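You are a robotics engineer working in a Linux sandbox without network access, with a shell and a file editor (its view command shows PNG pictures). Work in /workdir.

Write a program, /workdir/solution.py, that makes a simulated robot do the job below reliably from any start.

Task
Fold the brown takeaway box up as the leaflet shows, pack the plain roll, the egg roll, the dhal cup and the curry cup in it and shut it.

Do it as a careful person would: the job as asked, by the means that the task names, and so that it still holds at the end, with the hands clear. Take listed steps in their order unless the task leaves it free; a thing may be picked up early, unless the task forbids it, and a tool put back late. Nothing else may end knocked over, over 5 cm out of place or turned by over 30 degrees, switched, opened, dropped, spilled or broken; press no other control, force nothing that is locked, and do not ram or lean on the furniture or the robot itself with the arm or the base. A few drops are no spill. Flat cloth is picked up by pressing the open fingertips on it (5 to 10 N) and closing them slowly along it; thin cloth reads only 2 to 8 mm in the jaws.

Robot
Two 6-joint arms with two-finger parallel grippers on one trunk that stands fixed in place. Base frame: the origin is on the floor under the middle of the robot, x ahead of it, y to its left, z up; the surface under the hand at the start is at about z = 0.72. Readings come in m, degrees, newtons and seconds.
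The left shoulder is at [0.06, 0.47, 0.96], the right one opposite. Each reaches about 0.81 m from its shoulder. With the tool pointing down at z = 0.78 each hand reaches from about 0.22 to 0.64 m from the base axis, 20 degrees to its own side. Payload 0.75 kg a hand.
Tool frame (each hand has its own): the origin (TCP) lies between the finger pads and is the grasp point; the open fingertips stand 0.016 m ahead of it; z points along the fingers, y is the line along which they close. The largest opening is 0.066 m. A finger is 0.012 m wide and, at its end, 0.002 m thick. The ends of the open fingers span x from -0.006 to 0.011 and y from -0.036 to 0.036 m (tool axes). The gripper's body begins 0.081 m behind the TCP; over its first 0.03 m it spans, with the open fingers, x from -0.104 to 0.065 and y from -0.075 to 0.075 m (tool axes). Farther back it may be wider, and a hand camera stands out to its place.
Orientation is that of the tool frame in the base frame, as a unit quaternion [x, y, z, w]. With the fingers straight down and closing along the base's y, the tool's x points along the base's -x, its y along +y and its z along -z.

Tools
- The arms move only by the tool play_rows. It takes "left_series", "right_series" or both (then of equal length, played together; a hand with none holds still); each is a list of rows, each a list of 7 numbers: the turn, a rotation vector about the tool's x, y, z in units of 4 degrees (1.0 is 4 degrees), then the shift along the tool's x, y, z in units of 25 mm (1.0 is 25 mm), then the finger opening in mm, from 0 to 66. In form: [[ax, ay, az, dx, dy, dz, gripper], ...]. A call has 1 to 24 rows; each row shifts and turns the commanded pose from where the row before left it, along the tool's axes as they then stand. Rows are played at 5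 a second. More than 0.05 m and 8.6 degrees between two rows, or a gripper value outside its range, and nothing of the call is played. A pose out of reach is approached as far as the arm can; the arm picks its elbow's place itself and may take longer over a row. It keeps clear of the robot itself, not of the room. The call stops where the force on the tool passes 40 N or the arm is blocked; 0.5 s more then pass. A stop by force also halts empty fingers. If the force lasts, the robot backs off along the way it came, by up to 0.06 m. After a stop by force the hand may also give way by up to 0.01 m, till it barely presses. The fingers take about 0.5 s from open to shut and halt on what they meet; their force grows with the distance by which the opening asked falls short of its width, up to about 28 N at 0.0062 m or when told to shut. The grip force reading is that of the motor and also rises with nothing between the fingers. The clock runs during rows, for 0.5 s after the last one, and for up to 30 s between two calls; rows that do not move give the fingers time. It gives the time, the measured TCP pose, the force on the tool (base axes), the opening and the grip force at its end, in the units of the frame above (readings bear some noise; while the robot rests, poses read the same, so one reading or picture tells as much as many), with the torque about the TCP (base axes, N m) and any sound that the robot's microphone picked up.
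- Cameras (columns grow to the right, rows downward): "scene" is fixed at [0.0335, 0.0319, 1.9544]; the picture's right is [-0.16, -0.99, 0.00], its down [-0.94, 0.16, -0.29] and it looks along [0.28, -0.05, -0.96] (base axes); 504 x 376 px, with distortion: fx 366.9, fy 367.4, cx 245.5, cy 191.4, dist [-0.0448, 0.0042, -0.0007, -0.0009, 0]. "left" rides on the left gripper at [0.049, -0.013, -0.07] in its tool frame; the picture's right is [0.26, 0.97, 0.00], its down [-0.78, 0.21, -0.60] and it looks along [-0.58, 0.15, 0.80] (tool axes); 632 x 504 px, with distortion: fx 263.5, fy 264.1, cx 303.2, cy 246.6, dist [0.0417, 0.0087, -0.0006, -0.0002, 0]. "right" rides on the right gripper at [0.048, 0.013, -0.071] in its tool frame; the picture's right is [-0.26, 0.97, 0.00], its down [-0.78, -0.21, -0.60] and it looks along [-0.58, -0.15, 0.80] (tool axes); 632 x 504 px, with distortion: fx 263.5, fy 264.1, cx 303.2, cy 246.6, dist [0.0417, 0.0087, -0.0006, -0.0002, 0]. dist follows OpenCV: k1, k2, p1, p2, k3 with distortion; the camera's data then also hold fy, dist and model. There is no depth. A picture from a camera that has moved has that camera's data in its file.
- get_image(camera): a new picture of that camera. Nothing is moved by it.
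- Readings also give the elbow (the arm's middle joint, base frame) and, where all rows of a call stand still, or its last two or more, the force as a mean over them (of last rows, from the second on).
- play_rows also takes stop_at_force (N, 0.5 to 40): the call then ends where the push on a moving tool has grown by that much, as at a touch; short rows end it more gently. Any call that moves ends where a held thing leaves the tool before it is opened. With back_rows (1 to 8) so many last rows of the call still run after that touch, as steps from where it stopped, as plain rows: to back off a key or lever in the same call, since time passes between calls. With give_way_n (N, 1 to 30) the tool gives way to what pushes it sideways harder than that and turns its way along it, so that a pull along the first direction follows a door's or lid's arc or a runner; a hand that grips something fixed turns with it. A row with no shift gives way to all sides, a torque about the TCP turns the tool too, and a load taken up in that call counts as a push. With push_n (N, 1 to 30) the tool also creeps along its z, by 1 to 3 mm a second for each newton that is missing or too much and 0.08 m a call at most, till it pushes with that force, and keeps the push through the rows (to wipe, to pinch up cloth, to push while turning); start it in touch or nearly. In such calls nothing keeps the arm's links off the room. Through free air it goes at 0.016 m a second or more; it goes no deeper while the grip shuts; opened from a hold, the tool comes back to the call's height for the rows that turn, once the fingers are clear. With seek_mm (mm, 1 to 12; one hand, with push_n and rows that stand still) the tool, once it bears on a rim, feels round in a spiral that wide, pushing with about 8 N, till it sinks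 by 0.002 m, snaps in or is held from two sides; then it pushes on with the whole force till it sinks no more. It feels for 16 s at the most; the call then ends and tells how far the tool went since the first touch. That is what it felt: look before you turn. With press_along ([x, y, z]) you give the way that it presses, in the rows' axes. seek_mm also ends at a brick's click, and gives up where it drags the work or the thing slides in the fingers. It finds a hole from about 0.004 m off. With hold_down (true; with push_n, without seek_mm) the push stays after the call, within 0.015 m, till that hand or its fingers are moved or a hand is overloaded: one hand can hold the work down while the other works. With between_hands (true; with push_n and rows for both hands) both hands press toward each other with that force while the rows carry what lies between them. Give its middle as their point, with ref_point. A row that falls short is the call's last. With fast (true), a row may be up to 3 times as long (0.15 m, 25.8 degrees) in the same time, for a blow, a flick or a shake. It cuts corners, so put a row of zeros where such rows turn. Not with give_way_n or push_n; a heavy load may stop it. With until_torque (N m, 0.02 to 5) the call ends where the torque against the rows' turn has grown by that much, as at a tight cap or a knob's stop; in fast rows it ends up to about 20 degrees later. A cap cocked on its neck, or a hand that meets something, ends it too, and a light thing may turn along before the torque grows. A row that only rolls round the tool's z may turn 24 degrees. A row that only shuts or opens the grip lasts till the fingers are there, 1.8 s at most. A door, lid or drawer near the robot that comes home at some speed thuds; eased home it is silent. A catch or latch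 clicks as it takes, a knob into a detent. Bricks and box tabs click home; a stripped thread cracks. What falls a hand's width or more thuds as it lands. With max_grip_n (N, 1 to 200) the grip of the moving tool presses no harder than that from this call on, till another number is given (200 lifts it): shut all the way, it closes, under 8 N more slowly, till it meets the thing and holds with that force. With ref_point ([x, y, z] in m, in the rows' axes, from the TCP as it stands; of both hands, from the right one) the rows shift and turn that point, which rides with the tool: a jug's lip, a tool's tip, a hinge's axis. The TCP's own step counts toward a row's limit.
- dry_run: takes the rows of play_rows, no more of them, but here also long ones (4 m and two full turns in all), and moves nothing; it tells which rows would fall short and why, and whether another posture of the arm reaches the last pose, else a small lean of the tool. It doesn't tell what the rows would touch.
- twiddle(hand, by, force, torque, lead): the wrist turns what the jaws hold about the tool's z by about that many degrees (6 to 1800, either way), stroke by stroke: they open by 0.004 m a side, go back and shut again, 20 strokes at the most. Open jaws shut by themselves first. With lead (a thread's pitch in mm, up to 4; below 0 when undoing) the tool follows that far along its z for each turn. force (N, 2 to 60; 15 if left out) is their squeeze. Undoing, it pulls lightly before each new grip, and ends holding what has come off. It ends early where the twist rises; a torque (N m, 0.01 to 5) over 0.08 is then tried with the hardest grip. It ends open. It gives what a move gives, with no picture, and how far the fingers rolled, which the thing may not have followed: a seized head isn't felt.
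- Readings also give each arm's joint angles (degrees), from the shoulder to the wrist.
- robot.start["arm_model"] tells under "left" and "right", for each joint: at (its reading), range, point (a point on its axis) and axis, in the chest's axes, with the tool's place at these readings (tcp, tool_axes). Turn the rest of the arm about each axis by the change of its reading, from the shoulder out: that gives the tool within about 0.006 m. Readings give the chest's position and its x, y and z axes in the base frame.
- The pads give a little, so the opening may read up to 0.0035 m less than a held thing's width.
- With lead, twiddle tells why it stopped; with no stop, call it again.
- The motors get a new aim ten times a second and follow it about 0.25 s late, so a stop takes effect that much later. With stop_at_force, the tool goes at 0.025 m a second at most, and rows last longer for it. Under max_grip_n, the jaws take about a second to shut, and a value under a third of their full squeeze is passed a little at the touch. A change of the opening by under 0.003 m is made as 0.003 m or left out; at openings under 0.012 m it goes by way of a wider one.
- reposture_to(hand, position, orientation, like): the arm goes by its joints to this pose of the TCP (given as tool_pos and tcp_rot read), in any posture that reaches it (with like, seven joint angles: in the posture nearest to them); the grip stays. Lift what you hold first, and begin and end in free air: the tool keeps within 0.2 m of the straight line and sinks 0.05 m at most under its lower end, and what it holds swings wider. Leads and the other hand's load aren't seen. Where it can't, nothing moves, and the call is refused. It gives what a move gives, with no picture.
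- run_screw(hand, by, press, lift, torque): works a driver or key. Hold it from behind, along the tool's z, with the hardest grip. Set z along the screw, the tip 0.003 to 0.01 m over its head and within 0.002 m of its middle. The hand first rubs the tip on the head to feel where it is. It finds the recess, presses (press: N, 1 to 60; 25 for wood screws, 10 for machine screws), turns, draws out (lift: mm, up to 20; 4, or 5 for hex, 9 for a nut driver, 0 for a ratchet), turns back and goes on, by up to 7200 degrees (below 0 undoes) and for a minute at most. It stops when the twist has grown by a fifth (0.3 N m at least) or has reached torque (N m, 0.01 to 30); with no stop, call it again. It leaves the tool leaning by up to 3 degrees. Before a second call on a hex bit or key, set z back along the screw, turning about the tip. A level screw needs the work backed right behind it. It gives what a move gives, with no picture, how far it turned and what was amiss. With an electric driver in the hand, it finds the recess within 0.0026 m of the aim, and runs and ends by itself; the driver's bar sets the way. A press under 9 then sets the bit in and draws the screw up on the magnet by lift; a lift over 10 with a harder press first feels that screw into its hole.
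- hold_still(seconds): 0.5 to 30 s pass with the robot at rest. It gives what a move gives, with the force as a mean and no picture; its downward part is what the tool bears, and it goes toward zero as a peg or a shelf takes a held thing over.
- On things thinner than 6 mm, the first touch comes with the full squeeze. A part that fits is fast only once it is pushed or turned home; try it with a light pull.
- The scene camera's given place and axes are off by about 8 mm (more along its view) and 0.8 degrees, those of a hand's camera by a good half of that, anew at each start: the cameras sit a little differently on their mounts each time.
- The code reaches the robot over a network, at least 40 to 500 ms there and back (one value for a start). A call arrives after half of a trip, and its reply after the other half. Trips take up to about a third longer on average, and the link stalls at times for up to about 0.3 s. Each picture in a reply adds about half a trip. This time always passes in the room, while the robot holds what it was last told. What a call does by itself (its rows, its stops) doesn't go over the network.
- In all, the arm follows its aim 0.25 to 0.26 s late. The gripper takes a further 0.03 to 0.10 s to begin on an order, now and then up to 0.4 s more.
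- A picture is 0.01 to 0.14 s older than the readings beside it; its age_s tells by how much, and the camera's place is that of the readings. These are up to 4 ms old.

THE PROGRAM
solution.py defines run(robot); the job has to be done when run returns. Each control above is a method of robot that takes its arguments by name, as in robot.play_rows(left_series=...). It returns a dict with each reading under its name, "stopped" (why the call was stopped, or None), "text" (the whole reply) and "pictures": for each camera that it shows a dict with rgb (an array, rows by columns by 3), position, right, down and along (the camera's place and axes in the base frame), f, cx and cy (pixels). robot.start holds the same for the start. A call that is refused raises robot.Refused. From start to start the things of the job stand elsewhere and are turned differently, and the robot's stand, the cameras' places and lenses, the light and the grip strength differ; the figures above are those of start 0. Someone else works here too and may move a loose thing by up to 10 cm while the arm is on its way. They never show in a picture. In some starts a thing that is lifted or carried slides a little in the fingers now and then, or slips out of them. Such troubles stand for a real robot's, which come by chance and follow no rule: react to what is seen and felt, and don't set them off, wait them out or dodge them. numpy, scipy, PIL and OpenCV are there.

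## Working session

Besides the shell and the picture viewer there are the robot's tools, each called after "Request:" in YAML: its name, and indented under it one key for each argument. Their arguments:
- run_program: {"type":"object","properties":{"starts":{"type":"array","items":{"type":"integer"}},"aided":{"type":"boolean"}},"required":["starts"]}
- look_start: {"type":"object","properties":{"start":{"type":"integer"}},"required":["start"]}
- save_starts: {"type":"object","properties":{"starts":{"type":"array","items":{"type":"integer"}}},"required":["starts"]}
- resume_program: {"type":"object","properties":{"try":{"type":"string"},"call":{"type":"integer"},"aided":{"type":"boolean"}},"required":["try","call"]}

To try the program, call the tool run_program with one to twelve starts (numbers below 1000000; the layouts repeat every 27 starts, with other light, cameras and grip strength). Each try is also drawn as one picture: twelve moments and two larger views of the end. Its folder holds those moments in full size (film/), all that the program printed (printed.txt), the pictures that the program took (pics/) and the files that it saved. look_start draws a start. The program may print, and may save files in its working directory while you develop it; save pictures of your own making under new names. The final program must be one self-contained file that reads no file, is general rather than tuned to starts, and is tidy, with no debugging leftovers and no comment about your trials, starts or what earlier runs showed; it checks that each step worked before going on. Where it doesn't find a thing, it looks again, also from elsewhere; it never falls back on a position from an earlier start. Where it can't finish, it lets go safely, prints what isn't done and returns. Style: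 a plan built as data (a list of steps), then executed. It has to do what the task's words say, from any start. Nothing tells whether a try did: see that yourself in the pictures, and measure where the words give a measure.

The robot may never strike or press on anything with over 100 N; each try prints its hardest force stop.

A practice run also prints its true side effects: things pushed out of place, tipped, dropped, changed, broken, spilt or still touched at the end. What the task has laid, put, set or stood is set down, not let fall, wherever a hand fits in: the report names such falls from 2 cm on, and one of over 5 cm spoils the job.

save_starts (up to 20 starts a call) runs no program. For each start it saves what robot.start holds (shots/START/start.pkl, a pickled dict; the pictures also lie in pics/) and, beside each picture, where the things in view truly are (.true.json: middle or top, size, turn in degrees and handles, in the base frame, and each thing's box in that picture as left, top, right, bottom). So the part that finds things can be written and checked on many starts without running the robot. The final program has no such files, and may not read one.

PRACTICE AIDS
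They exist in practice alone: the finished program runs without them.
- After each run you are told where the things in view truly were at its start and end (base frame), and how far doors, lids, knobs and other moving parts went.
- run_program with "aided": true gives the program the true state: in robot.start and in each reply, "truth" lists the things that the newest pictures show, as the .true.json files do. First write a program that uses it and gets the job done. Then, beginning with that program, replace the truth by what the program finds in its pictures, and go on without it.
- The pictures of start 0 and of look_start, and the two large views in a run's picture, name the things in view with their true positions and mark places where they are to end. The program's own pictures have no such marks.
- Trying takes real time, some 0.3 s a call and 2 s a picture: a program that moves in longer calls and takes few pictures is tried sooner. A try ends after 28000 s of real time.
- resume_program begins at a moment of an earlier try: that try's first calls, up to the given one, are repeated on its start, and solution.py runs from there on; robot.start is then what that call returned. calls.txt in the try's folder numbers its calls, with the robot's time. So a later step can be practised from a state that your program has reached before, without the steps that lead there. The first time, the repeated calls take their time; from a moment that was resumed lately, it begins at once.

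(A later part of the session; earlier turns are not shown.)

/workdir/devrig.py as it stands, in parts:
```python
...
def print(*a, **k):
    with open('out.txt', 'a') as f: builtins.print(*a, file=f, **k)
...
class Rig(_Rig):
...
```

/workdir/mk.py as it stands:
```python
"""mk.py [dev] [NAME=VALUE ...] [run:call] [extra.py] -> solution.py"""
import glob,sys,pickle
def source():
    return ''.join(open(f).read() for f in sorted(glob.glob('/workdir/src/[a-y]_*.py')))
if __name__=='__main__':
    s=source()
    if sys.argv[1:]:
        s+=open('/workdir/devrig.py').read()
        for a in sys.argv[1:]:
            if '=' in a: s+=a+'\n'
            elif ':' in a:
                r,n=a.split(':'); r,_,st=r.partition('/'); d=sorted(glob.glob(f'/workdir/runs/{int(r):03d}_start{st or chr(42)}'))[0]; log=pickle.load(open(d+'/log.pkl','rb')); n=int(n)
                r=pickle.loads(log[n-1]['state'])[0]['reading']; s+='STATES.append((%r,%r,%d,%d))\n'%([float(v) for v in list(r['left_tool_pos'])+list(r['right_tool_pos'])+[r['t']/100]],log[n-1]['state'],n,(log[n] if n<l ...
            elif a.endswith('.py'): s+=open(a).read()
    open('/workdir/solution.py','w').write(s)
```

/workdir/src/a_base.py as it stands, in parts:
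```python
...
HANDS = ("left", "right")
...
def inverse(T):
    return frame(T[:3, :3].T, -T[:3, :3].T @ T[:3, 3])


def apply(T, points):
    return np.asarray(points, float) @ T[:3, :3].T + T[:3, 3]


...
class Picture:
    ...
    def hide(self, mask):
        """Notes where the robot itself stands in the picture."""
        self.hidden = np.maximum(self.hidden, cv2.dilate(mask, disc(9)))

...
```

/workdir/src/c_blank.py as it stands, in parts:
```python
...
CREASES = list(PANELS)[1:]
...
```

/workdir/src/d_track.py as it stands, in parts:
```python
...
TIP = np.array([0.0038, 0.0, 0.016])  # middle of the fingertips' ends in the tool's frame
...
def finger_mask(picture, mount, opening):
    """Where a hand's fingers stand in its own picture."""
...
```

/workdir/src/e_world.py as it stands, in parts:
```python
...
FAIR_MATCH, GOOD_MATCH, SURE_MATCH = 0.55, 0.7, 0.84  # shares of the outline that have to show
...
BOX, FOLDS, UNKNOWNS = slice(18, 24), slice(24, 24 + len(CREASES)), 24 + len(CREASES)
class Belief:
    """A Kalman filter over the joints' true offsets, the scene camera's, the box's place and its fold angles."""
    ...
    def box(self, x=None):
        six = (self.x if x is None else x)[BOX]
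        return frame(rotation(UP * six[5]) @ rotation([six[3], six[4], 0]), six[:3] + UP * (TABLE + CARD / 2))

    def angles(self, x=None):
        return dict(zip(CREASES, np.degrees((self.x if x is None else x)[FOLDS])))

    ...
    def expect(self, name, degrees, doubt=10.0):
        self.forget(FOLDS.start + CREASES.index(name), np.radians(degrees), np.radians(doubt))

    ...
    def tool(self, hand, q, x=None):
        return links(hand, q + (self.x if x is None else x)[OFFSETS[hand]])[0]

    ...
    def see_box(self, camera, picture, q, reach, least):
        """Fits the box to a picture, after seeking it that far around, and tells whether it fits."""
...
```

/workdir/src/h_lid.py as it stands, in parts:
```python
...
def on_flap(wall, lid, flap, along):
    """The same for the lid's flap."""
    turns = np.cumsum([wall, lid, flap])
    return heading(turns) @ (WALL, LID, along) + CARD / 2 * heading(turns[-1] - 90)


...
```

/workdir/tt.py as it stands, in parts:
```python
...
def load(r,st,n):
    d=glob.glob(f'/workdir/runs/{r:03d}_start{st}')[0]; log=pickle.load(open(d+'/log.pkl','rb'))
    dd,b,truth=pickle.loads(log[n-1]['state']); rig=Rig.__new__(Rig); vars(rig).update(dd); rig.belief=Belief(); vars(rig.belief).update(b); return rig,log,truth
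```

```bash
cd /workdir && cat devrig.py | head -90; cat tt.py
```

```text
# ================================================================ development wrapper
import pickle, builtins, copy, traceback, sys as _sys, time as _time
def print(*a, **k):
    with open('out.txt', 'a') as f: builtins.print(*a, file=f, **k)
np.set_printoptions(precision=4, suppress=True, linewidth=200)
BOXN = 'brown takeaway box'
def short(n): return ''.join(w[0] for w in n.split()).upper() if n != 'lid' else 'lid'
def ints(v, s=1): return ','.join('%d' % round(x * s) for x in v)
class Spy:
    """Logs every call; keeps the newest truth of each thing."""
    def __init__(s, robot):
        s.r = robot; s.start = robot.start; s.Refused = robot.Refused; s.log = []; s.truth = {}; s.fresh = set(); s.rig = None; s.step = 0; s.shown = {}; s.pending = None; s.take(robot.start)
    def take(s, r):
        s.fresh = set()
        for t in r.get('truth') or []: s.truth[t['name']] = t; s.fresh.add(t['name'])
    def flush(s):
        if s.log and s.log[-1]['kind'] != 'old' and 'state' not in s.log[-1]: s.log[-1]['state'] = s.state()
        if s.pending:
            e, s.pending, rig = s.pending, None, s.rig; out = ''
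            Bi = inverse(rig.belief.box())
            for h in HANDS:
                if h + '_series' in e['kw']:
                    out += f" {h[0]} {ints(apply(Bi @ rig.tool(h), TIP), 1000)} e{ints(Bi[:3, :3] @ rig.miss(h), 1000)} F{ints(Bi[:3, :3] @ rig.force(h))} w{1000 * rig.width(h):.1f}/{rig.reading[h + '_gripper_force']:.0f}"
            if e['kind'] != 'pic': print(f"#{len(s.log)} {e['tag']}{out} |{s.tstate()}", *e['extra'])
    def __getattr__(s, name):
        def call(**kw):
            s.flush()
            f = _sys._getframe(1); tags = []
            while f.f_code.co_name not in ('stepper', 'run', 'test', '<module>'):
                if not (isinstance(f.f_locals.get('self'), Rig) and f.f_code.co_name not in ('travel', 'park')): tags.append(f.f_code.co_name)
                last = f; f = f.f_back
            r = getattr(s.r, name)(**kw); s.take(r)
            e = dict(kind=name, kw=kw, r={k: v for k, v in r.items() if k != 'pictures'}, tag='<'.join(tags[:2]), step=s.step, extra=[])
            if name == 'get_image':
                c = kw['camera']; e.update(kind='pic', cam=c, pic=r['pictures'][c], q=None if c == 'scene' else s.rig.joints(c), before=copy.deepcopy(vars(s.rig.belief)), fits=[])
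            else:
                e['extra'] = ['>> ' + l[:110] for l in r['text'].split('\n') if not l.startswith(('left_', 'right_', 'chest', 't:', 'stop', 'left joints', 'right joints'))] + (['>> ' + r['stopped'][:110]] if r['stopped'] else [])
            s.log.append(e); s.pending = e; return r
        return call
    def state(s):
        d = {k: v for k, v in vars(s.rig).items() if k not in ('robot', 'belief')}
        d['reading'] = {k: v for k, v in d['reading'].items() if k not in ('pictures', 'truth', 'arm_model')}
        return pickle.dumps((d, vars(s.rig.belief), s.truth))
    def ang(s, n): return s.truth.get(BOXN + ' ' + n, {}).get('now', np.nan)
    def tstate(s):
        out = ''
        for k, t in sorted(s.truth.items()):
            v = np.array([t['now']]) if 'now' in t and k.startswith(BOXN) else np.r_[np.array(t['centre']) * 1000, t['yaw'], t['tilt']] if k == BOXN or k in FOOD else None
            if v is not None and np.abs(v - s.shown.get(k, 0)).max() > 1.9:
                s.shown[k] = v; out += f" {short(k[19:]) if 'now' in t else 'box' if k == BOXN else short(k)}={ints(v if len(v) == 1 or v[4] else v[:4] if k in FOOD else v[[0, 1, 3]])}"
        return out
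_see_box, _fit, _see_food, _run = Belief.see_box, Sight.fit, see_food, run
def _fit2(self, *a):
    m = _fit(self, *a)
    if a[0] == (10, 6, 3, 3) and m - 0.02 * (SPY.match >= 0) > SPY.match: SPY.match = m - 0.02 * (SPY.match >= 0); SPY.sight = self
    return m
def _see_box2(w, camera, picture, q, reach, least):
    moved = [k for k in CREASES if w.doubt(k) > UNSURE]; SPY.match = -1; before = copy.deepcopy(vars(w)); ok = _see_box(w, camera, picture, q, reach, least); t = SPY.truth.get(BOXN); x = SPY.sight.x; A = w.angles(x); B = w.box(x)
    SPY.log[-1].get('fits', []).append((before, moved, reach))
    print(f"#{len(SPY.log)} LOOK {camera[0]} m{SPY.match:.2f}{'' if ok else ' BAD'} at {ints(B[:2, 3], 1000)},{yaw_of(B):.0f}", *([f"err {ints(B[:2, 3] - t['centre'][:2], 1000)},{yaw_of(B) - t['yaw']:.1f}"] if t else []),
          *[f'{short(k)}={v:.0f}({SPY.ang(k):.0f}){chr(63) * int(ok and w.doubt(k) > 4)}' for k, v in A.items() if k in moved or (abs(v - SPY.ang(k)) > 3.5 and BOXN + ' ' + k in SPY.fresh)])
    return ok
_find_food = find_food
def find_food(picture, eye, name, *a):
    T, m = _find_food(picture, eye, name, *a); t = SPY.truth.get(name)
    print(f"#{len(SPY.log)} FOOD {name} m{m:.2f} at {ints(T[:2, 3], 1000)},{yaw_of(T):.0f}", *([f"err {ints(T[:2, 3] - t['centre'][:2], 1000)},{((yaw_of(T) - t['yaw'] + 90) % 180 - 90) * ('roll' in name):.0f}"] if t else []))
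    return T, m
Belief.see_box, Sight.fit = _see_box2, _fit2
_Rig = Rig
class Rig(_Rig):
    def __init__(self, spy):
        if 'RESUME' in globals():
            d, b, truth = pickle.loads(RESUME); spy.truth = {**truth, **spy.truth}
            self.tints = {}; vars(self).update(d); self.robot = spy; self.belief = Belief(); vars(self.belief).update(b); self.belief.angles()['inner wall'] > 85 and self.belief.lock(LOCKED); spy.log = [dict(kind='old')] * RESUME_AT
        else: _Rig.__init__(self, spy)
        spy.rig = self
class Enough(Exception): pass
STATES = []
def run(robot):
    global SPY, PLAN, RESUME, RESUME_AT, FIRST
    if STATES:
        r = robot.start if 'left_tool_pos' in robot.start else robot.hold_still(seconds=0.5); key = np.r_[r['left_tool_pos'], r['right_tool_pos'], r['t'] / 100]
        _, RESUME, RESUME_AT, first = min(STATES, key=lambda s: np.abs(key - s[0]).sum()); FIRST = globals().get('FIRST', first)
    SPY = Spy(robot); t0 = _time.time(); count = {}
    def wrap(k, title, action):
        def stepper(rig, *a):
            SPY.flush(); SPY.step = k; count[k] = count.get(k, 0) + 1
            if k > globals().get('LAST', 99) or count[k] > globals().get('TRIES', 99): raise Enough
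import mk,numpy as np,pickle,glob
g={}; exec(mk.source(),g); globals().update(g)
def load(r,st,n):
    d=glob.glob(f'/workdir/runs/{r:03d}_start{st}')[0]; log=pickle.load(open(d+'/log.pkl','rb'))
    dd,b,truth=pickle.loads(log[n-1]['state']); rig=Rig.__new__(Rig); vars(rig).update(dd); rig.belief=Belief(); vars(rig.belief).update(b); return rig,log,truth
```

```bash
cd /workdir && cat > lt.py <<'EOF'
"""lt.py RUN [starts]: table of the lid's tuck"""
import sys
from tt import *
r=int(sys.argv[1])
for d in sorted(glob.glob(f'runs/{r:03d}_start*')):
    if sys.argv[2:] and d.split('start')[1] not in sys.argv[2:]: continue
    log=pickle.load(open(d+'/log.pkl','rb')); print('--',d); n=0
    for k,e in enumerate(log):
        tag=e.get('tag','')
        if e.get('step')==29 and 'state' in e and (tag.startswith(('drive<tuck','drive<sweep','drive<press')) or (e['kind']=='pic' and 'tuck' in tag)):
            dd,b,tr=pickle.loads(e['state']); rig=Rig.__new__(Rig); vars(rig).update(dd); rig.belief=Belief(); vars(rig.belief).update(b)
            a=[tr['brown takeaway box '+x]['now'] for x in ('back wall','lid','lid flap')]; t=tr['brown takeaway box']; B=rig.belief.box(); Bi=inverse(B)
            tip=on_flap(*a,0.0444)*1000+(81.5,0); A=rig.belief.angles()
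            L,R=[apply(Bi@rig.tool(h),TIP)*1000 for h in HANDS]
            print(f"#{k+1} {tag[6:11]:5s} BW{a[0]:3.0f} lid{a[1]:3.0f} LF{a[2]:4.0f} tip {tip[0]:4.0f},{tip[1]:3.0f} | boxerr y {1000*(B[1,3]-t['centre'][1]):4.1f} | l {L[1]:3.0f},{L[2]:3.0f} r {R[1]:4.0f},{R[2]:3.0f}", f"seen {A['back wall']:.0f} {A['lid']:.0f} {A['lid flap']:.0f}" if e['kind']=='pic' else '')
            n+=tag.startswith('drive<press')
            if n==2: break
EOF
python3 lt.py 90
```

```text
-- runs/090_start51
#640 tuck  BW 90 lid 59 LF  52 tip  -92,115 | boxerr y  1.0 | l  65, 58 r -156,139 
#641 genex BW 90 lid 59 LF  52 tip  -92,115 | boxerr y  0.9 | l  65, 58 r -156,139 seen 90 71 52
#644 sweep BW 90 lid 54 LF  70 tip  -81,117 | boxerr y  1.9 | l  65, 60 r  -76,100 
#645 sweep BW 90 lid 54 LF  91 tip  -69,107 | boxerr y  4.9 | l  63, 61 r  -66, 89 
#646 sweep BW 90 lid 65 LF  99 tip  -71, 75 | boxerr y  5.9 | l  60, 59 r  -69, 56 
#647 press BW 86 lid 74 LF  50 tip  -97, 85 | boxerr y 10.9 | l  59, 60 r -104, 69 
#648 press BW 88 lid 92 LF -32 tip -106, 79 | boxerr y  4.9 | l  59, 49 r -111, 67 
-- runs/090_start55
#752 tuck  BW 90 lid 57 LF  52 tip  -90,123 | boxerr y  2.9 | l  62, 61 r -155,139 
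#753 genex BW 90 lid 57 LF  52 tip  -90,123 | boxerr y  4.5 | l  60, 61 r -157,139 seen 91 55 49
#756 sweep BW 89 lid 64 LF  85 tip  -78, 88 | boxerr y  5.5 | l  59, 58 r  -72,104 
#757 sweep BW 85 lid 70 LF 105 tip  -62, 74 | boxerr y  5.5 | l  61, 57 r  -66, 89 
#758 sweep BW 90 lid 71 LF 116 tip  -59, 57 | boxerr y  6.5 | l  54, 57 r  -68, 59 
#759 press BW 87 lid 82 LF  93 tip  -73, 41 | boxerr y  6.5 | l  56, 54 r -100, 73 
#760 press BW 88 lid 95 LF  85 tip  -72,  2 | boxerr y  6.5 | l  55, 47 r -100, 73 
-- runs/090_start59
#664 tuck  BW 90 lid 56 LF  52 tip  -89,125 | boxerr y  1.3 | l  66, 59 r -154,139 
#665 genex BW 90 lid 56 LF  52 tip  -89,125 | boxerr y  1.9 | l  65, 59 r -154,139 seen 92 54 51
#668 sweep BW 88 lid 64 LF  80 tip  -80, 90 | boxerr y  3.9 | l  63, 58 r  -73,105 
#669 sweep BW 85 lid 70 LF 101 tip  -64, 76 | boxerr y  3.9 | l  63, 57 r  -65, 92 
#670 sweep BW 90 lid 72 LF 115 tip  -60, 55 | boxerr y  3.9 | l  57, 55 r  -67, 58 
#671 press BW 87 lid 81 LF  93 tip  -73, 43 | boxerr y  3.9 | l  61, 54 r -101, 72 
#672 press BW 88 lid 95 LF  85 tip  -72,  2 | boxerr y  2.9 | l  60, 47 r -101, 71 
-- runs/090_start61
#628 tuck  BW 90 lid 55 LF  52 tip  -88,127 | boxerr y  8.3 | l  62, 61 r -157,136 
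#629 genex BW 90 lid 55 LF  52 tip  -88,127 | boxerr y  6.4 | l  64, 61 r -155,136 seen 93 52 52
#632 sweep BW 90 lid 62 LF  84 tip  -80, 89 | boxerr y  8.4 | l  60, 59 r  -74,104 
#633 sweep BW 86 lid 70 LF  98 tip  -68, 74 | boxerr y  8.4 | l  62, 57 r  -68, 92 
#634 sweep BW 88 lid 78 LF 108 tip  -63, 45 | boxerr y  8.4 | l  59, 53 r  -70, 58 
#635 press BW 87 lid 82 LF  93 tip  -73, 40 | boxerr y  8.4 | l  60, 53 r -103, 72 
#636 press BW 88 lid 95 LF  85 tip  -72,  2 | boxerr y  8.4 | l  59, 47 r -104, 72 
-- runs/090_start63
#627 tuck  BW 90 lid 56 LF  53 tip  -89,124 | boxerr y -2.2 | l  62, 61 r -154,140 
#628 genex BW 90 lid 56 LF  53 tip  -89,124 | boxerr y  0.5 | l  60, 61 r -156,141 seen 91 55 51
#631 sweep BW 89 lid 63 LF  86 tip  -77, 88 | boxerr y  2.5 | l  58, 58 r  -72,105 
#632 sweep BW 86 lid 69 LF 105 tip  -62, 75 | boxerr y  2.5 | l  59, 57 r  -66, 91 
#633 sweep BW 86 lid 68 LF 108 tip  -59, 77 | boxerr y  2.5 | l  59, 57 r  -64, 89 
#634 sweep BW 86 lid 66 LF 108 tip  -59, 82 | boxerr y  2.5 | l  59, 60 r  -65, 88 
#635 sweep BW 86 lid 68 LF 104 tip  -62, 79 | boxerr y  2.5 | l  59, 58 r  -67, 88 
#636 sweep BW 86 lid 77 LF 106 tip  -63, 53 | boxerr y  2.5 | l  57, 55 r  -71, 58 
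#637 press BW 86 lid 80 LF  93 tip  -73, 47 | boxerr y  1.5 | l  58, 54 r -100, 72 
#638 press BW 88 lid 95 LF  85 tip  -72,  2 | boxerr y  0.5 | l  57, 46 r -101, 73 
-- runs/090_start65
#625 tuck  BW 90 lid 55 LF  52 tip  -87,128 | boxerr y  0.0 | l  63, 62 r -155,138 
#626 genex BW 90 lid 55 LF  52 tip  -87,128 | boxerr y  1.7 | l  62, 62 r -156,139 seen 93 52 53
#629 sweep BW 89 lid 63 LF  84 tip  -78, 90 | boxerr y  3.7 | l  60, 60 r  -71,105 
#630 sweep BW 85 lid 69 LF 101 tip  -64, 77 | boxerr y  3.7 | l  61, 58 r  -66, 91 
#631 sweep BW 90 lid 73 LF 113 tip  -62, 55 | boxerr y  3.7 | l  56, 56 r  -69, 57 
#632 press BW 86 lid 79 LF  93 tip  -74, 50 | boxerr y  4.7 | l  59, 56 r -101, 71 
#633 press BW 88 lid 95 LF  85 tip  -72,  2 | boxerr y  3.7 | l  58, 47 r -101, 72 
-- runs/090_start69
#639 tuck  BW 90 lid 55 LF  52 tip  -87,129 | boxerr y  1.5 | l  62, 62 r -155,139 
#640 genex BW 90 lid 55 LF  52 tip  -87,129 | boxerr y  1.6 | l  62, 62 r -155,140 seen 89 55 51
#643 sweep BW 90 lid 62 LF  84 tip  -80, 87 | boxerr y  3.6 | l  59, 59 r  -72,105 
#644 sweep BW 87 lid 68 LF 104 tip  -64, 76 | boxerr y  3.6 | l  60, 58 r  -67, 90 
#645 sweep BW 90 lid 73 LF 116 tip  -60, 53 | boxerr y  4.6 | l  55, 56 r  -68, 58 
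#646 press BW 87 lid 80 LF  93 tip  -73, 44 | boxerr y  4.6 | l  58, 54 r -101, 72 
#647 press BW 88 lid 95 LF  85 tip  -72,  2 | boxerr y  3.6 | l  57, 47 r -102, 71 
-- runs/090_start70
#711 tuck  BW 90 lid 54 LF  54 tip  -86,129 | boxerr y -4.0 | l  62, 63 r -157,138 
#712 genex BW 90 lid 54 LF  54 tip  -86,129 | boxerr y -4.1 | l  62, 63 r -157,138 seen 93 51 53
#715 sweep BW 90 lid 62 LF  84 tip  -80, 88 | boxerr y -3.1 | l  58, 59 r  -71,104 
#716 sweep BW 85 lid 71 LF  99 tip  -67, 73 | boxerr y -3.1 | l  61, 58 r  -65, 91 
#717 sweep BW 89 lid 75 LF 113 tip  -61, 50 | boxerr y -3.1 | l  57, 55 r  -68, 57 
#718 press BW 87 lid 80 LF  93 tip  -73, 44 | boxerr y -3.1 | l  59, 55 r -100, 72 
#719 press BW 88 lid 95 LF  85 tip  -72,  2 | boxerr y -3.1 | l  57, 48 r -101, 73 
-- runs/090_start71
#647 tuck  BW 90 lid 56 LF  54 tip  -89,122 | boxerr y -3.1 | l  62, 60 r -156,138 
#648 genex BW 90 lid 56 LF  54 tip  -89,122 | boxerr y -2.4 | l  62, 60 r -156,138 seen 91 55 51
#651 sweep BW 90 lid 61 LF  90 tip  -75, 90 | boxerr y -1.4 | l  60, 58 r  -70,106 
#652 sweep BW 90 lid 62 LF 113 tip  -59, 82 | boxerr y -1.4 | l  60, 59 r  -64, 89 
#653 sweep BW 90 lid 61 LF 113 tip  -59, 83 | boxerr y -1.4 | l  60, 60 r  -64, 88 
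#654 sweep BW 89 lid 64 LF 108 tip  -62, 79 | boxerr y -1.4 | l  60, 58 r  -66, 88 
#655 sweep BW 89 lid 75 LF 110 tip  -63, 50 | boxerr y -1.4 | l  58, 55 r  -71, 58 
#656 press BW 87 lid 83 LF  93 tip  -73, 38 | boxerr y -1.4 | l  60, 53 r -100, 71 
#657 press BW 89 lid 94 LF  86 tip  -73,  2 | boxerr y -1.4 | l  57, 47 r -101, 72 
-- runs/090_start72
#636 tuck  BW 90 lid 48 LF  55 tip  -77,145 | boxerr y  0.2 | l  65, 61 r -156,136 
#637 genex BW 90 lid 48 LF  55 tip  -77,145 | boxerr y -1.1 | l  67, 61 r -154,136 seen 90 48 52
#640 sweep BW 88 lid 65 LF  80 tip  -80, 91 | boxerr y -0.1 | l  58, 58 r  -71,105 
#641 sweep BW 85 lid 71 LF  95 tip  -69, 75 | boxerr y -1.1 | l  59, 57 r  -66, 92 
#642 sweep BW 85 lid 71 LF  95 tip  -70, 72 | boxerr y -2.1 | l  58, 56 r  -67, 87 
#643 sweep BW 85 lid 72 LF  94 tip  -70, 71 | boxerr y -3.1 | l  59, 56 r  -67, 87 
#644 sweep BW 85 lid 70 LF  90 tip  -73, 78 | boxerr y -5.1 | l  63, 58 r  -65, 91 
#645 sweep BW 86 lid 77 LF  92 tip  -74, 55 | boxerr y -7.1 | l  62, 55 r  -70, 59 
#646 press BW 86 lid 77 LF  90 tip  -75, 55 | boxerr y -7.1 | l  63, 56 r -103, 75 
#647 press BW 90 lid 73 LF  96 tip  -75, 54 | boxerr y -5.1 | l  57, 62 r -104, 73 
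-- runs/090_start73
#635 tuck  BW 90 lid 54 LF  53 tip  -87,129 | boxerr y  7.8 | l  59, 61 r -158,134 
#636 genex BW 90 lid 54 LF  53 tip  -87,129 | boxerr y  5.6 | l  62, 61 r -155,134 seen 92 52 50
#639 sweep BW 90 lid 62 LF  83 tip  -81, 88 | boxerr y  6.6 | l  57, 59 r  -73,104 
#640 sweep BW 86 lid 69 LF 103 tip  -65, 73 | boxerr y  6.6 | l  59, 58 r  -67, 90 
#641 sweep BW 86 lid 69 LF 104 tip  -64, 74 | boxerr y  6.6 | l  59, 59 r  -67, 87 
#642 sweep BW 86 lid 68 LF 104 tip  -63, 76 | boxerr y  6.6 | l  60, 58 r  -66, 87 
#643 sweep BW 87 lid 78 LF 108 tip  -63, 47 | boxerr y  6.6 | l  57, 55 r  -70, 58 
#644 press BW 87 lid 81 LF  93 tip  -73, 41 | boxerr y  6.6 | l  57, 53 r -101, 72 
#645 press BW 88 lid 95 LF  85 tip  -72,  2 | boxerr y  6.6 | l  56, 47 r -102, 72 
-- runs/090_start74
#633 tuck  BW 90 lid 54 LF  52 tip  -86,131 | boxerr y -3.1 | l  62, 64 r -152,138 
#634 genex BW 90 lid 54 LF  52 tip  -86,131 | boxerr y -2.0 | l  62, 64 r -153,138 seen 91 52 50
#637 sweep BW 90 lid 62 LF  86 tip  -78, 87 | boxerr y  1.0 | l  58, 59 r  -71,106 
#638 sweep BW 87 lid 69 LF 104 tip  -64, 74 | boxerr y  1.0 | l  59, 58 r  -67, 91 
#639 sweep BW 88 lid 67 LF 111 tip  -59, 75 | boxerr y  1.0 | l  58, 58 r  -66, 89 
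#640 sweep BW 87 lid 68 LF 110 tip  -60, 73 | boxerr y  1.0 | l  59, 58 r  -65, 89 
#641 sweep BW 85 lid 71 LF 106 tip  -61, 71 | boxerr y  1.0 | l  60, 57 r  -66, 88 
#642 sweep BW 86 lid 77 LF 111 tip  -60, 52 | boxerr y  1.0 | l  58, 57 r  -68, 58 
#643 press BW 86 lid 80 LF  93 tip  -73, 47 | boxerr y  1.0 | l  58, 56 r -101, 71 
#644 press BW 88 lid 95 LF  85 tip  -72,  2 | boxerr y  1.0 | l  56, 48 r -101, 71 
```

```bash
cd /workdir && ls runs/090_start72/ runs/090_start72/pics | tail -30; ls runs/090_start72/pics | wc -l; sed -n '636,648p' runs/090_start72/calls.txt | cut -c1-150; cat src/d_track.py
```

```text
658_left.json
658_left.png
665_left.json
665_left.png
670_left.json
670_left.png
673_left.json
673_left.png
679_left.json
679_left.png
682_left.json
682_left.png
685_right.json
685_right.png
698_right.json
698_right.png
715_right.json
715_right.png
721_scene.json
721_scene.png
723_left.json
723_left.png
726_right.json
726_right.png
739_right.json
739_right.png
754_right.json
754_right.png
755_right.json
755_right.png
274
636 1510.0 s play_rows
637 1510.1 s get_image
638 1515.7 s play_rows
639 1517.0 s play_rows
640 1518.6 s play_rows
641 1520.3 s play_rows
642 1521.3 s play_rows
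643 1522.4 s play_rows
644 1523.5 s play_rows
645 1525.8 s play_rows
646 1527.4 s play_rows
647 1529.3 s play_rows
648 1535.0 s hold_still


# ---------------------------------------------------------------- the fingers in a hand's own picture

TIP = np.array([0.0038, 0.0, 0.016])  # middle of the fingertips' ends in the tool's frame
MOUNT_DOUBT = np.r_[0.003, 0.003, 0.0055, np.radians([0.3, 0.3, 0.3])]


def finger_edges(opening):
    """Points on the fingers' outline as their own camera sees it, and the outline's direction there."""
    points, ways = [], []
    for side in (-1, 1):
        corners = np.array([(-0.0168, 0.004, -0.03), (-0.0012, -0.0001, 0.016), (0.0088, -0.0001, 0.016),
                            (0.0088, 0.0014, 0.016), (0.0137, 0.0117, -0.008)])
        corners[:, 1] = side * (corners[:, 1] + opening / 2)
        for a, b, shares in ((0, 1, np.linspace(0.05, 0.95, 14)), (1, 2, np.linspace(0.2, 0.8, 6)),
                             (3, 4, np.linspace(0.1, 0.95, 10))):
            points += [corners[a] + (corners[b] - corners[a]) * share for share in shares]
            ways += [unit(corners[b] - corners[a]) * side] * len(shares)
    return np.array(points), np.array(ways)


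def find_mount(picture, mount, opening):
    """The camera's true frame on the tool, from the open fingers, and the misfit in pixels."""
    points, ways = finger_edges(opening)
    six = np.zeros(6)

    def pixels(six, points=points):
        return picture.project(apply(inverse(mount @ nudge(six)), points))

    for reach in (40, 25, 10, 4, 3):
        at = pixels(six)
        across = unit(pixels(six, points + ways * 1e-4) - at)[:, ::-1] * (1, -1)
        steps = np.arange(-reach, reach + 0.1, 0.5)
        shade = sample(np.minimum(picture.grey, 100) if reach > 5 else picture.grey,
                       at[:, None] + across[:, None] * steps[:, None])
        offset, strength = peak(np.gradient(shade, axis=1), steps)
        found = at + across * offset[:, None]
        for _ in range(3):
            miss = ((pixels(six) - found) * across).sum(axis=1)
            J = np.stack([((pixels(six + step) - pixels(six)) * across).sum(axis=1) / 1e-6
                          for step in np.eye(6) * 1e-6], axis=1)
            weight = (strength > 3) / (1 + (5 * miss / reach) ** 2) / (0.75 if reach < 5 else 12)
            six = six - np.linalg.solve(J.T @ (J * weight[:, None]) + np.diag(MOUNT_DOUBT ** -2),
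                                        J.T @ (weight * miss) + six / MOUNT_DOUBT ** 2)
    return mount @ nudge(six), float(np.mean(np.minimum(np.abs(miss), 3)))


def finger_mask(picture, mount, opening):
    """Where a hand's fingers stand in its own picture."""
    mask = np.zeros(picture.grey.shape, np.uint8)
    for side in (-1, 1):
        corners = np.array([(-0.0012, 0, 0.016), (0.0088, 0, 0.016), (0.0088, 0.0014, 0.016), (0.0137, 0.0117, -0.008),
                            (0.016, 0.03, -0.03), (0.016, 0.035, -0.055), (-0.04, 0.004, -0.085),
                            (-0.04, 0.06, -0.085)])
        corners[:, 1] = side * (corners[:, 1] + opening / 2)
        cv2.fillConvexPoly(mask, cv2.convexHull(picture.project(apply(inverse(mount), corners)).astype(np.int32)), 1)
    return mask


# ---------------------------------------------------------------- the box in a picture

def covers(name, points):
    """Which points of the flat blank lie on this panel."""
    def within(loop):
        a, b = loop[:, None, :2], np.roll(loop, -1, axis=0)[:, None, :2]
        spans = (a[..., 1] > points[:, 1]) != (b[..., 1] > points[:, 1])
        rise = np.where(b[..., 1] == a[..., 1], 1, b[..., 1] - a[..., 1])
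        cross = a[..., 0] + (points[:, 1] - a[..., 1]) * (b[..., 0] - a[..., 0]) / rise
        return (spans & (points[:, 0] < cross)).sum(axis=0) % 2 == 1
    on = within(OUTLINES[name])
    return on & ~within(SLOTS[0]) & ~within(SLOTS[1]) if name == "floor" else on


def edge_samples(spacing=0.005):
    """Points along the panels' edges: panel, place, way along, way out of the card, and whether the edge is cut."""
    rows = []
    for index, name in enumerate(PANELS):
        for loop in [OUTLINES[name]] + (SLOTS if name == "floor" else []):
            for a, b in zip(loop, np.roll(loop, -1, axis=0)):
                length = np.linalg.norm(b - a)
                if length > 0.008:
                    way, count = (b - a) / length, int(round(length / spacing))
                    rows += [[index, *(a + (b - a) * share), *way, way[1], -way[0], 0.0]
                             for share in (np.arange(count) + 0.5) / count]
    rows = np.array(rows)
    cut = ~np.any([covers(name, rows[:, 1:3] + rows[:, 7:9] * 0.0008) for name in PANELS], axis=0)
    return rows[:, 0].astype(int), rows[:, 1:4], rows[:, 4:7], rows[:, 7:10], cut


def hangs_on(panel, name):
    """Whether a panel moves with a crease."""
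    return panel is not None and (panel == name or hangs_on(PANELS[panel][0], name))


EDGE_PANEL, EDGE_POINT, EDGE_WAY, EDGE_OUT, EDGE_CUT = edge_samples()
EDGE_FLUTED = EDGE_CUT & (np.abs(EDGE_WAY[:, 1]) > 0.7)  # cuts across the flutes show as dark, dashed lines
EDGE_TUCKED = (EDGE_PANEL == list(PANELS).index("inner wall")) | (EDGE_CUT & (EDGE_PANEL == 0))  # hidden once locked
HANGS_ON = np.array([[hangs_on(panel, name) for name in CREASES] for panel in PANELS])


def first_hit(frames, eye, rays):
    """For rays from the eye, in the box's frame: how many of their lengths away the card is."""
    depth = np.full(len(rays), np.inf)
    for name in PANELS:
        back = inverse(frames[name])
        origin, ways = apply(back, eye), rays @ back[:3, :3].T
        t = -origin[2] / np.where(np.abs(ways[:, 2]) < 1e-9, 1e-9, ways[:, 2])
        hit = (t > 0) & (t < depth) & covers(name, origin[:2] + ways[:, :2] * t[:, None])
        depth[hit] = t[hit]
    return depth


def posed(frames, panels, vectors, weight=1.0):
    """Points (or directions, with weight 0) of the flat blank, carried along with their panels."""
    F = np.array([frames[name] for name in PANELS])[panels]
    return np.einsum("nij,nj->ni", F[:, :3, :3], vectors) + weight * F[:, :3, 3]


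class Outline:
    """Where the edges of the box are to show in a picture: against the background, or as fluted cuts."""

    def __init__(self, picture, view, frames, among):
        index = np.flatnonzero(among)
        panel, eye = EDGE_PANEL[index], inverse(view)[:3, 3]
        middle = posed(frames, panel, EDGE_POINT[index])
        way, out = posed(frames, panel, EDGE_WAY[index], 0), posed(frames, panel, EDGE_OUT[index], 0)
        distance = np.linalg.norm(middle - eye, axis=1)
        aside = unit(np.cross(way, middle - eye))
        aside *= np.where((aside * out).sum(axis=1) < 0, -1, 1)[:, None]
        thickness = (out * (eye - middle)).sum(axis=1) * CARD * picture.f[0] / distance ** 2  # of the cut, in pixels
        fluted = EDGE_FLUTED[index] & (thickness > 1.8) & (out[:, 2] > 0.3)
        fluted &= first_hit(frames, eye, middle + out * 0.002 - eye) > 1
        face = np.sign((np.cross(out, way) * aside).sum(axis=1)) * ~fluted
        flat = EDGE_POINT[index] + UP * (face * CARD / 2)[:, None]
        points = posed(frames, panel, flat)
        beside = distance * 0.006 + 0.0012 * ~EDGE_CUT[index] + CARD / 2 * fluted
        clear = np.isinf(first_hit(frames, eye, points + aside * beside[:, None] - eye))
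        at = picture.project(apply(view, points))
        along = (picture.project(apply(view, points + way * 1e-4)) - at) * 10 + 1e-9  # pixels for a millimetre
        across = unit(along)[:, ::-1] * (1, -1)
        across *= np.sign(((picture.project(apply(view, points + aside * 1e-4)) - at) * across).sum(axis=1))[:, None]
        use = (fluted | clear) & (apply(view, points)[:, 2] > 0.03) & picture.inside(at, 4)
        use &= sample(picture.hidden, at[None])[0] < 0.01
        self.picture, self.index, self.flat, self.fluted = picture, index[use], flat[use], fluted[use]
        self.at, self.along, self.across = at[use], along[use], across[use]
        self.rim, self.clear = (thickness / 2 * fluted)[use], (clear & ~(fluted & (thickness > 5)))[use]

    def evidence(self, steps):
        """How clearly each edge shows that many pixels outward of its place; 1 is clear."""
        picture, line = self.picture, self.at[:, None] + self.across[:, None] * steps[:, None]
        strip = [line + self.along[:, None] * mm for mm in (-3, -1.5, 0, 1.5, 3)]
        ridge = np.mean([sample(picture.flutes, pixels) for pixels in strip], axis=0)
        inner, outer = [sample(picture.warmth, line + (self.across * (self.rim + side)[:, None])[:, None])
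                        for side in (-1.5, 1.5)]
        shown = (sample(picture.hidden, line) < 0.01) & picture.inside(line)
        return np.maximum(ridge / 0.25 * self.fluted[:, None], (inner - outer) / 0.08 * self.clear[:, None]) * shown
```

```bash
cd /workdir && for d in runs/081_start* runs/079_start*; do n=$(grep -n "^== 29" $d/out.txt | head -1 | cut -d: -f1); [ -n "$n" ] && { echo "-- $d"; tail -n +$n $d/out.txt | grep -E "LOOK r|sweep|tuck" | head -7 | tail -6 | sed -E 's/ (CC|DC|ER|PR)=[-0-9,]+//g; s/ w[0-9.]+\/[0-9]+//g' | cut -c1-170; }; done 2>/dev/null | head -90
```

```text
-- runs/081_start51
#678 LOOK r m0.77 at 416,166,-0 err -2,2,-0.1 LBE=90(90)? lid=62(65) LLW=96(96)?
#681 tuck<lead_lid l -3,61,55 e-3,-1,-3 F-5,4,2 r -1,-72,102 e-1,1,-1 F-6,-10,3 | lid=67 LF=77
#682 tuck<lead_lid l -1,64,54 e0,1,-1 F0,7,-3 r 2,-67,92 e0,0,1 F-5,-13,5 | box=420,165,0 BW=86 lid=75 LF=84
#683 tuck<insist l -1,64,54 e0,1,-1 F-2,7,-7 r 3,-67,91 e1,0,1 F-4,-13,5 |
#684 tuck<insist l -2,63,56 e-2,2,-1 F-2,8,-6 r 2,-69,88 e2,-2,-1 F0,-8,4 | lid=77 LF=79
#685 tuck<lead_lid l 6,68,55 e6,8,2 F-2,13,2 r 9,-65,84 e9,6,27 F-9,-19,21 | box=426,170,1 LF=76
-- runs/081_start55
#665 LOOK r m0.77 at 412,158,-0 err -3,1,-0.5 RBE=89(88)? LLW=96(96)? LF=59(55)
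#677 LOOK r m0.81 at 412,160,-1 err -3,5,-0.8 RBE=89(90)? LBE=83(90) lid=58(60) LLW=96(96)?
#680 tuck<lead_lid l -1,58,59 e-1,-4,0 F1,2,-3 r -1,-71,104 e-1,3,2 F-3,-8,4 | BW=88 lid=64 LF=85
#681 tuck<lead_lid l -1,59,57 e-1,-2,0 F-1,5,-3 r 0,-65,90 e0,1,1 F-5,-11,4 | BW=85 lid=70 LF=104
#682 tuck<lead_lid l -1,54,56 e-1,-6,3 F-2,4,-1 r -3,-67,57 e-3,3,-1 F-5,-8,5 | BW=90 lid=73 LF=117
#691 LOOK r m0.91 at 417,155,-0 err 2,1,-0.2 RBE=89(90)? lid=94(95) RLW=90(96) LLW=90(96)
-- runs/081_start56
#633 LOOK r m0.80 at 415,158,-0 err -2,1,-0.2 RBE=89(89)? LBE=85(85)? LF=54(54)?
#645 LOOK r m0.81 at 417,154,-1 err 0,5,-0.5 RBE=89(90)? LBE=85(90)? lid=54(56) LLW=96(96)?
#648 tuck<lead_lid l 0,60,57 e0,-2,-2 F-2,3,-1 r 4,-76,101 e4,-3,-2 F-5,-7,4 | lid=62 LF=82
#649 tuck<lead_lid l 1,60,57 e1,-2,0 F0,4,-2 r 4,-68,87 e4,-1,-2 F-4,-10,3 | BW=85 lid=71 LF=100
#650 tuck<lead_lid l 1,56,54 e1,-3,1 F-2,5,-1 r 5,-70,57 e5,1,0 F-1,-4,2 | BW=87 lid=79 LF=111
#659 LOOK r m0.92 at 418,149,-0 err 1,1,-0.2 RBE=89(90)? LBE=85(90)? lid=91(95) LLW=90(96)
-- runs/081_start64
#657 LOOK r m0.78 at 412,159,-1 err -1,-5,-0.4 RBE=97(90)? LBE=86(86)?
#669 LOOK r m0.83 at 413,161,-2 err -1,-1,-0.8 RBE=97(90)? LBE=86(90)? lid=58(59) LF=49(54)
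#672 tuck<lead_lid l -2,59,59 e-2,-3,1 F0,3,-3 r 2,-72,104 e2,1,2 F-4,-9,4 | box=414,160,-1 lid=63 LF=84
#673 tuck<lead_lid l -1,59,59 e-1,-2,2 F-1,5,-1 r 3,-67,88 e3,0,-1 F-4,-10,5 | BW=87 lid=67 LF=104
#674 tuck<lead_lid l -1,55,55 e-1,-5,3 F-1,6,-1 r 1,-69,57 e1,2,0 F-4,-7,4 | BW=90 lid=74 LF=116
#683 LOOK r m0.95 at 420,158,-2 err 6,-2,-0.5 RBE=97(90)? LBE=86(90)? lid=93(95) LLW=90(94)
-- runs/081_start65
#629 LOOK r m0.54 BAD at 414,159,-1 err 2,-1,0.2 RBE=92(90) LBE=93(88)
#629 LOOK r m0.43 BAD at 415,161,-1 err 3,1,0.3 RBE=92(90) LBE=93(88)
-- runs/081_start66
#702 LOOK r m0.71 at 411,161,0 err 3,0,1.3 LBE=87(90)? lid=61(62) LLW=95(95)?
#705 tuck<lead_lid l 1,62,57 e1,0,-2 F-1,4,-3 r 1,-72,105 e1,1,3 F-4,-7,4 | LF=77
#706 tuck<lead_lid l 2,63,55 e0,1,-1 F-3,9,-1 r 3,-67,93 e1,0,1 F-5,-12,4 | BW=86 lid=72 LF=91
#707 tuck<insist l 1,63,55 e1,1,-2 F0,6,-5 r 2,-68,88 e2,-1,-1 F0,-5,3 | LF=93
#708 tuck<lead_lid l 0,57,53 e0,-2,0 F-1,7,-2 r 1,-70,58 e1,0,1 F-5,-9,5 | box=408,159,0 BW=90 lid=77 LF=113 RBE=90
#717 LOOK r m0.95 at 416,158,-0 err 8,-1,-0.2 LBE=87(90)? lid=94(95) LLW=90(95)
-- runs/081_start67
#685 LOOK r m0.83 at 466,166,-1 err 4,6,0.1 LBE=87(90)? lid=61(60)
#688 tuck<lead_lid l -4,59,59 e-4,-3,0 F0,4,-2 r 3,-74,105 e3,-1,2 F-4,-7,4 | lid=63 LF=81
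#689 tuck<lead_lid l -3,62,58 e-3,1,1 F-4,6,-2 r 4,-67,91 e4,0,2 F-5,-12,6 | BW=85 lid=71 LF=100 RBE=89
#690 tuck<lead_lid l -2,58,54 e-2,-2,2 F-1,5,-2 r 3,-70,59 e3,0,1 F-3,-9,4 | box=464,159,-1 BW=88 lid=79 LF=109
#699 LOOK r m0.83 BAD at 469,163,-1 err 5,4,0.9 LBE=85(90) lid=90(95) LLW=90(95)
#701 LOOK r m0.93 at 469,164,-1 err 5,5,0.5 LBE=87(90)? lid=91(95) LLW=90(95)?
-- runs/081_start68
#667 LOOK r m0.76 at 412,162,-1 err -12,0,-1.0 RBE=96(91)? LBE=91(86)?
#679 LOOK r m0.79 at 412,164,-1 err -12,5,0.1 RBE=96(91)? LBE=91(90)? lid=59(59) LF=49(54)
#682 tuck<lead_lid l -2,61,58 e-2,-1,0 F-1,2,-3 r 1,-70,105 e1,3,2 F-5,-7,4 | box=425,157,-1 BW=87 lid=65 LF=84
#683 tuck<lead_lid l -2,60,58 e-2,-2,1 F-2,4,-2 r 3,-66,90 e3,1,1 F-5,-10,4 | box=425,160,-1 BW=85 lid=71 LF=98 RBE=89
#684 tuck<lead_lid l -1,58,56 e-1,-2,3 F-1,4,-2 r 1,-68,58 e1,3,1 F-4,-9,3 | lid=79 LF=107
#693 LOOK r m0.91 at 415,163,-0 err -10,3,0.6 RBE=96(90)? LBE=91(90)? lid=91(95)
-- runs/081_start69
#643 LOOK r m0.78 at 416,164,-1 err -1,2,-0.6 RBE=95(90)? LBE=90(90)? lid=64(66) LLW=95(95)?
#646 tuck<lead_lid l -2,62,52 e-2,0,-6 F0,3,4 r -1,-72,103 e-1,1,1 F-4,-9,3 | box=418,160,0 lid=70 LF=68
#647 tuck<lead_lid l 1,64,53 e0,1,-1 F-1,6,0 r 2,-67,91 e0,0,1 F-6,-14,6 | box=420,163,0 BW=86 lid=76 LF=78
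#648 tuck<insist l 0,64,52 e0,1,-1 F1,7,-6 r 2,-67,90 e0,0,0 F-5,-12,4 |
#649 tuck<insist l -1,64,53 e0,1,-1 F3,7,-7 r 2,-68,86 e0,0,-1 F6,-2,0 |
#650 tuck<insist l -2,63,53 e-2,2,-4 F6,8,-9 r 1,-68,89 e1,-1,0 F3,-4,-1 |
-- runs/079_start29
#640 LOOK r m0.88 at 415,159,-0 err -2,2,-0.2 RBE=94(89)? LBE=87(87)?
#652 LOOK r m0.77 at 418,161,-1 err 1,5,-0.6 RBE=94(90)? LBE=87(90)? lid=61(61)
#655 tuck<lead_lid l -2,63,56 e-2,1,-2 F-1,3,-2 r 0,-72,103 e0,2,1 F-5,-9,4 | lid=64 LF=83
#656 tuck<lead_lid l -1,63,55 e-1,2,-2 F-2,5,-1 r 2,-65,93 e2,2,4 F-6,-13,6 | box=417,159,-1 BW=86 lid=74 LF=89
#657 tuck<lead_lid l 0,62,54 e0,2,1 F-3,6,0 r 6,-71,62 e6,-1,4 F-4,-9,4 | lid=81 LF=96
#666 LOOK r m0.95 at 424,161,-0 err 7,1,0.6 RBE=94(90)? LBE=87(90)? lid=95(95) RLW=90(93)
-- runs/079_start32
#640 LOOK r m0.75 at 415,161,-0 err 2,-2,-0.5 LBE=84(84)?
#652 LOOK r m0.79 at 412,164,-0 err -1,2,-0.5 LBE=84(90)? lid=58(60)
#655 tuck<lead_lid l -4,61,58 e-4,-1,0 F0,2,-2 r 0,-71,104 e0,2,2 F-4,-9,4 | LF=84
#656 tuck<lead_lid l -4,61,56 e-4,0,-1 F-1,4,-1 r 2,-66,92 e2,1,3 F-3,-9,4 | BW=85 lid=71 LF=96 RBE=89
#657 tuck<lead_lid l -3,58,54 e-3,-1,1 F-1,4,-2 r 1,-70,58 e1,1,0 F-5,-9,3 | lid=80 LF=105
#666 LOOK r m0.94 at 417,163,-0 err 4,0,-0.2 LBE=84(90)? lid=94(95) RLW=90(94) LLW=90(96)
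-- runs/079_start34
#643 LOOK r m0.78 at 414,160,-0 err 2,8,0.7 RBE=90(90)? LBE=86(90)? lid=59(63) LLW=96(96)?
#646 tuck<lead_lid l -3,63,55 e-3,1,-3 F-2,3,-2 r 2,-72,104 e2,2,2 F-4,-8,3 | lid=65 LF=80
#647 tuck<lead_lid l 0,64,55 e0,1,-1 F-2,5,-1 r 4,-67,90 e1,0,0 F-4,-11,5 | box=414,155,0 BW=86 lid=74 LF=85
#648 tuck<insist l 1,62,56 e1,1,-1 F2,4,-3 r 4,-68,90 e4,-1,0 F5,-2,0 |
#649 tuck<lead_lid l -1,63,51 e-1,3,-1 F-1,5,-3 r 2,-69,60 e2,1,2 F-3,-9,5 | lid=83 LF=96
#658 LOOK r m0.92 at 420,162,-0 err 7,6,1.0 RBE=90(90)? LBE=86(90)? lid=94(95) RLW=90(95) LLW=90(95)
-- runs/079_start37
#676 LOOK r m0.79 at 418,163,-0 err 4,1,-0.3 LBE=88(90)? lid=53(55) LF=47(51)
#679 tuck<lead_lid l -2,56,60 e-2,-6,2 F-1,2,-5 r 2,-72,106 e2,2,3 F-5,-9,4 | box=415,158,0 lid=62 LF=86
#680 tuck<lead_lid l -1,58,59 e0,-1,1 F-1,4,-4 r 3,-65,92 e1,0,1 F-5,-11,4 | BW=86 lid=67 LF=106
#681 tuck<insist l -1,58,60 e0,-1,1 F-5,5,6 r 1,-66,91 e0,0,0 F-1,-6,2 |
#682 tuck<insist l 0,58,59 e0,-1,0 F0,2,6 r -4,-66,89 e-1,0,0 F-1,-4,2 |
#683 tuck<insist l -1,59,58 e-1,-3,1 F0,0,5 r 0,-65,90 e0,1,1 F2,1,1 | lid=69 RBE=89
-- runs/079_start40
#649 LOOK r m0.86 at 462,161,-0 err 0,2,-0.4 RBE=91(90)? LBE=89(88)?
#661 LOOK r m0.80 at 463,163,-1 err 1,3,0.5 RBE=91(90)? LBE=89(90)? lid=61(60) LLW=96(97)?
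```

```bash
cd /workdir && cat > lb.py <<'EOF'
"""lid look benchmark"""
import sys,copy,os
from tt import *
from multiprocessing import Pool
def one(d):
    log=pickle.load(open(d+'/log.pkl','rb')); out=[]
    ks=[k for k,e in enumerate(log) if e['kind']=='pic' and e.get('step')==29 and e['cam']=='right' and e['fits'] and 'lid' in e['fits'][0][1] and 50<np.degrees(e['fits'][0][0]['x'][FOLDS.start+CREASES.index('lid')])<70]
    for k in ks[:1]:
        e=log[k]; dd,b,tr=pickle.loads(e['state']); true=[tr['brown takeaway box '+x]['now'] for x in ('back wall','lid','lid flap')]; t=tr['brown takeaway box']
        s=f"{d[5:]:12s} true {true[0]+true[1]-90:3.0f} {true[2]:3.0f} |"
        for exp,doubt in ((56,5.4),(56,4.5),(56,3)):
            w=Belief(); vars(w).update(copy.deepcopy(e['fits'][0][0])); p=Picture(e['pic']); p.hide(finger_mask(p,w.mounts['right'],0.0)); p.tints=[]
            w.expect('lid',exp,doubt)
            ok=any(w.see_box('right',p,e['q'],r,FAIR_MATCH) for r in (0,0.04)); A=w.angles()
            s+=f" {'ok' if ok else 'NO'} {A['back wall']+A['lid']-true[0]-true[1]:4.0f} {A['lid flap']-true[2]:3.0f} y{1000*(w.box()[1,3]-t['centre'][1]):4.1f} |"
        out.append(s)
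    return out
if __name__=='__main__':
    ds=sorted(d for r in sys.argv[1:] for d in glob.glob(f'runs/{r}_start*') if os.path.exists(d+'/log.pkl'))
    for o in Pool(6).map(one,ds):
        for s in o: print(s)
EOF
nproc; time python3 lb.py 079 081 090
```

```text
2
079_start29  true  62  53 | ok   -1  -3 y 4.9 | ok   -1  -3 y 4.9 | ok   -1  -3 y 5.0 |
079_start32  true  60  52 | ok   -1  -1 y 1.9 | ok   -1  -1 y 2.0 | ok   -1  -0 y 1.9 |
079_start34  true  63  51 | ok   -1   1 y 7.8 | ok   -1   1 y 7.9 | ok   -1   1 y 8.0 |
079_start37  true  56  51 | ok   -1  -4 y 0.9 | ok   -1  -4 y 0.8 | ok   -1  -4 y 0.7 |
079_start40  true  61  52 | ok   -0   0 y 3.3 | ok   -0   0 y 3.3 | ok   -1   0 y 3.4 |
079_start42  true  62  52 | ok   -1  -0 y 0.6 | ok   -1  -0 y 0.6 | ok   -1   0 y 0.6 |
079_start44  true  62  52 | ok   -1   1 y-2.0 | ok   -1   1 y-2.0 | ok   -1   1 y-1.9 |
079_start45  true  58  52 | ok   -1  -1 y-5.1 | ok   -1  -1 y-5.1 | ok   -1  -1 y-5.1 |
079_start47  true  59  54 | ok   -1  -1 y-1.2 | ok   -1  -2 y-1.1 | ok   -1  -2 y-1.1 |
079_start49  true  60  53 | ok   -1  -0 y 3.1 | ok   -1  -1 y 3.5 | ok   -1  -1 y 4.0 |
079_start50  true  59  53 | ok   -1   1 y 4.0 | ok   -1  -1 y 4.0 | ok   -1  -1 y 4.0 |
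081_start51  true  65  53 | ok   -1   0 y 2.5 | ok   -1   1 y 2.5 | ok   -1   2 y 2.6 |
081_start55  true  60  54 | ok   -1  -3 y 4.9 | ok   -1  -3 y 4.9 | ok   -1  -2 y 4.9 |
081_start56  true  56  54 | ok   -1  -2 y 4.9 | ok   -1  -2 y 4.9 | ok   -1  -2 y 4.9 |
081_start64  true  60  54 | ok   -1  -4 y-1.0 | ok   -1  -4 y-1.0 | ok   -1  -4 y-1.0 |
081_start66  true  63  53 | ok   -1   1 y-0.3 | ok   -1   2 y-0.6 | ok   -1   2 y-0.4 |
081_start67  true  61  52 | ok   -0   0 y 6.3 | ok   -0   0 y 6.4 | ok   -0   0 y 6.5 |
081_start68  true  59  54 | ok   -1  -4 y 5.2 | ok   -1  -4 y 5.2 | ok   -1  -4 y 5.3 |
081_start69  true  66  55 | ok   -0   1 y 2.1 | ok   -0   1 y 2.2 | ok   -1   1 y 2.4 |
090_start51  true  60  52 | ok   11  -0 y 0.9 | ok   -1   2 y 1.8 | ok   -1   2 y 1.7 |
090_start55  true  57  52 | ok   -1  -2 y 4.5 | ok   -1  -3 y 4.5 | ok   -1  -3 y 4.5 |
090_start59  true  57  52 | ok   -0  -0 y 1.9 | ok   -0  -1 y 1.9 | ok   -0  -1 y 1.9 |
090_start61  true  56  52 | ok   -1   0 y 6.4 | ok   -1   0 y 6.3 | ok   -1  -0 y 6.2 |
090_start63  true  57  53 | ok   -1  -2 y 0.5 | ok   -1  -2 y 0.5 | ok   -1  -2 y 0.5 |
090_start65  true  55  52 | ok   -1   1 y 1.7 | ok    0  -0 y 0.4 | ok    0  -0 y 0.3 |
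090_start69  true  55  52 | ok   -1  -1 y 1.6 | ok   -1  -1 y 1.5 | ok   -1  -1 y 1.5 |
090_start70  true  54  54 | ok   -1  -1 y-4.1 | ok   -1  -1 y-4.2 | ok   -1  -2 y-4.3 |
090_start71  true  57  54 | ok   -1  -3 y-2.4 | ok   -1  -3 y-2.4 | ok   -1  -3 y-2.4 |
090_start72  true  49  55 | ok   -0  -3 y-1.1 | ok   -0  -3 y-1.1 | ok   -0  -4 y-1.2 |
090_start73  true  55  53 | ok   -1  -2 y 5.6 | ok   -1  -3 y 5.7 | ok   -1  -4 y 5.6 |
090_start74  true  54  52 | ok   -1  -3 y-2.0 | ok   -1  -3 y-2.0 | ok   -1  -3 y-2.0 |
real	2m50.237s
user	5m24.453s
sys	0m3.585s
```

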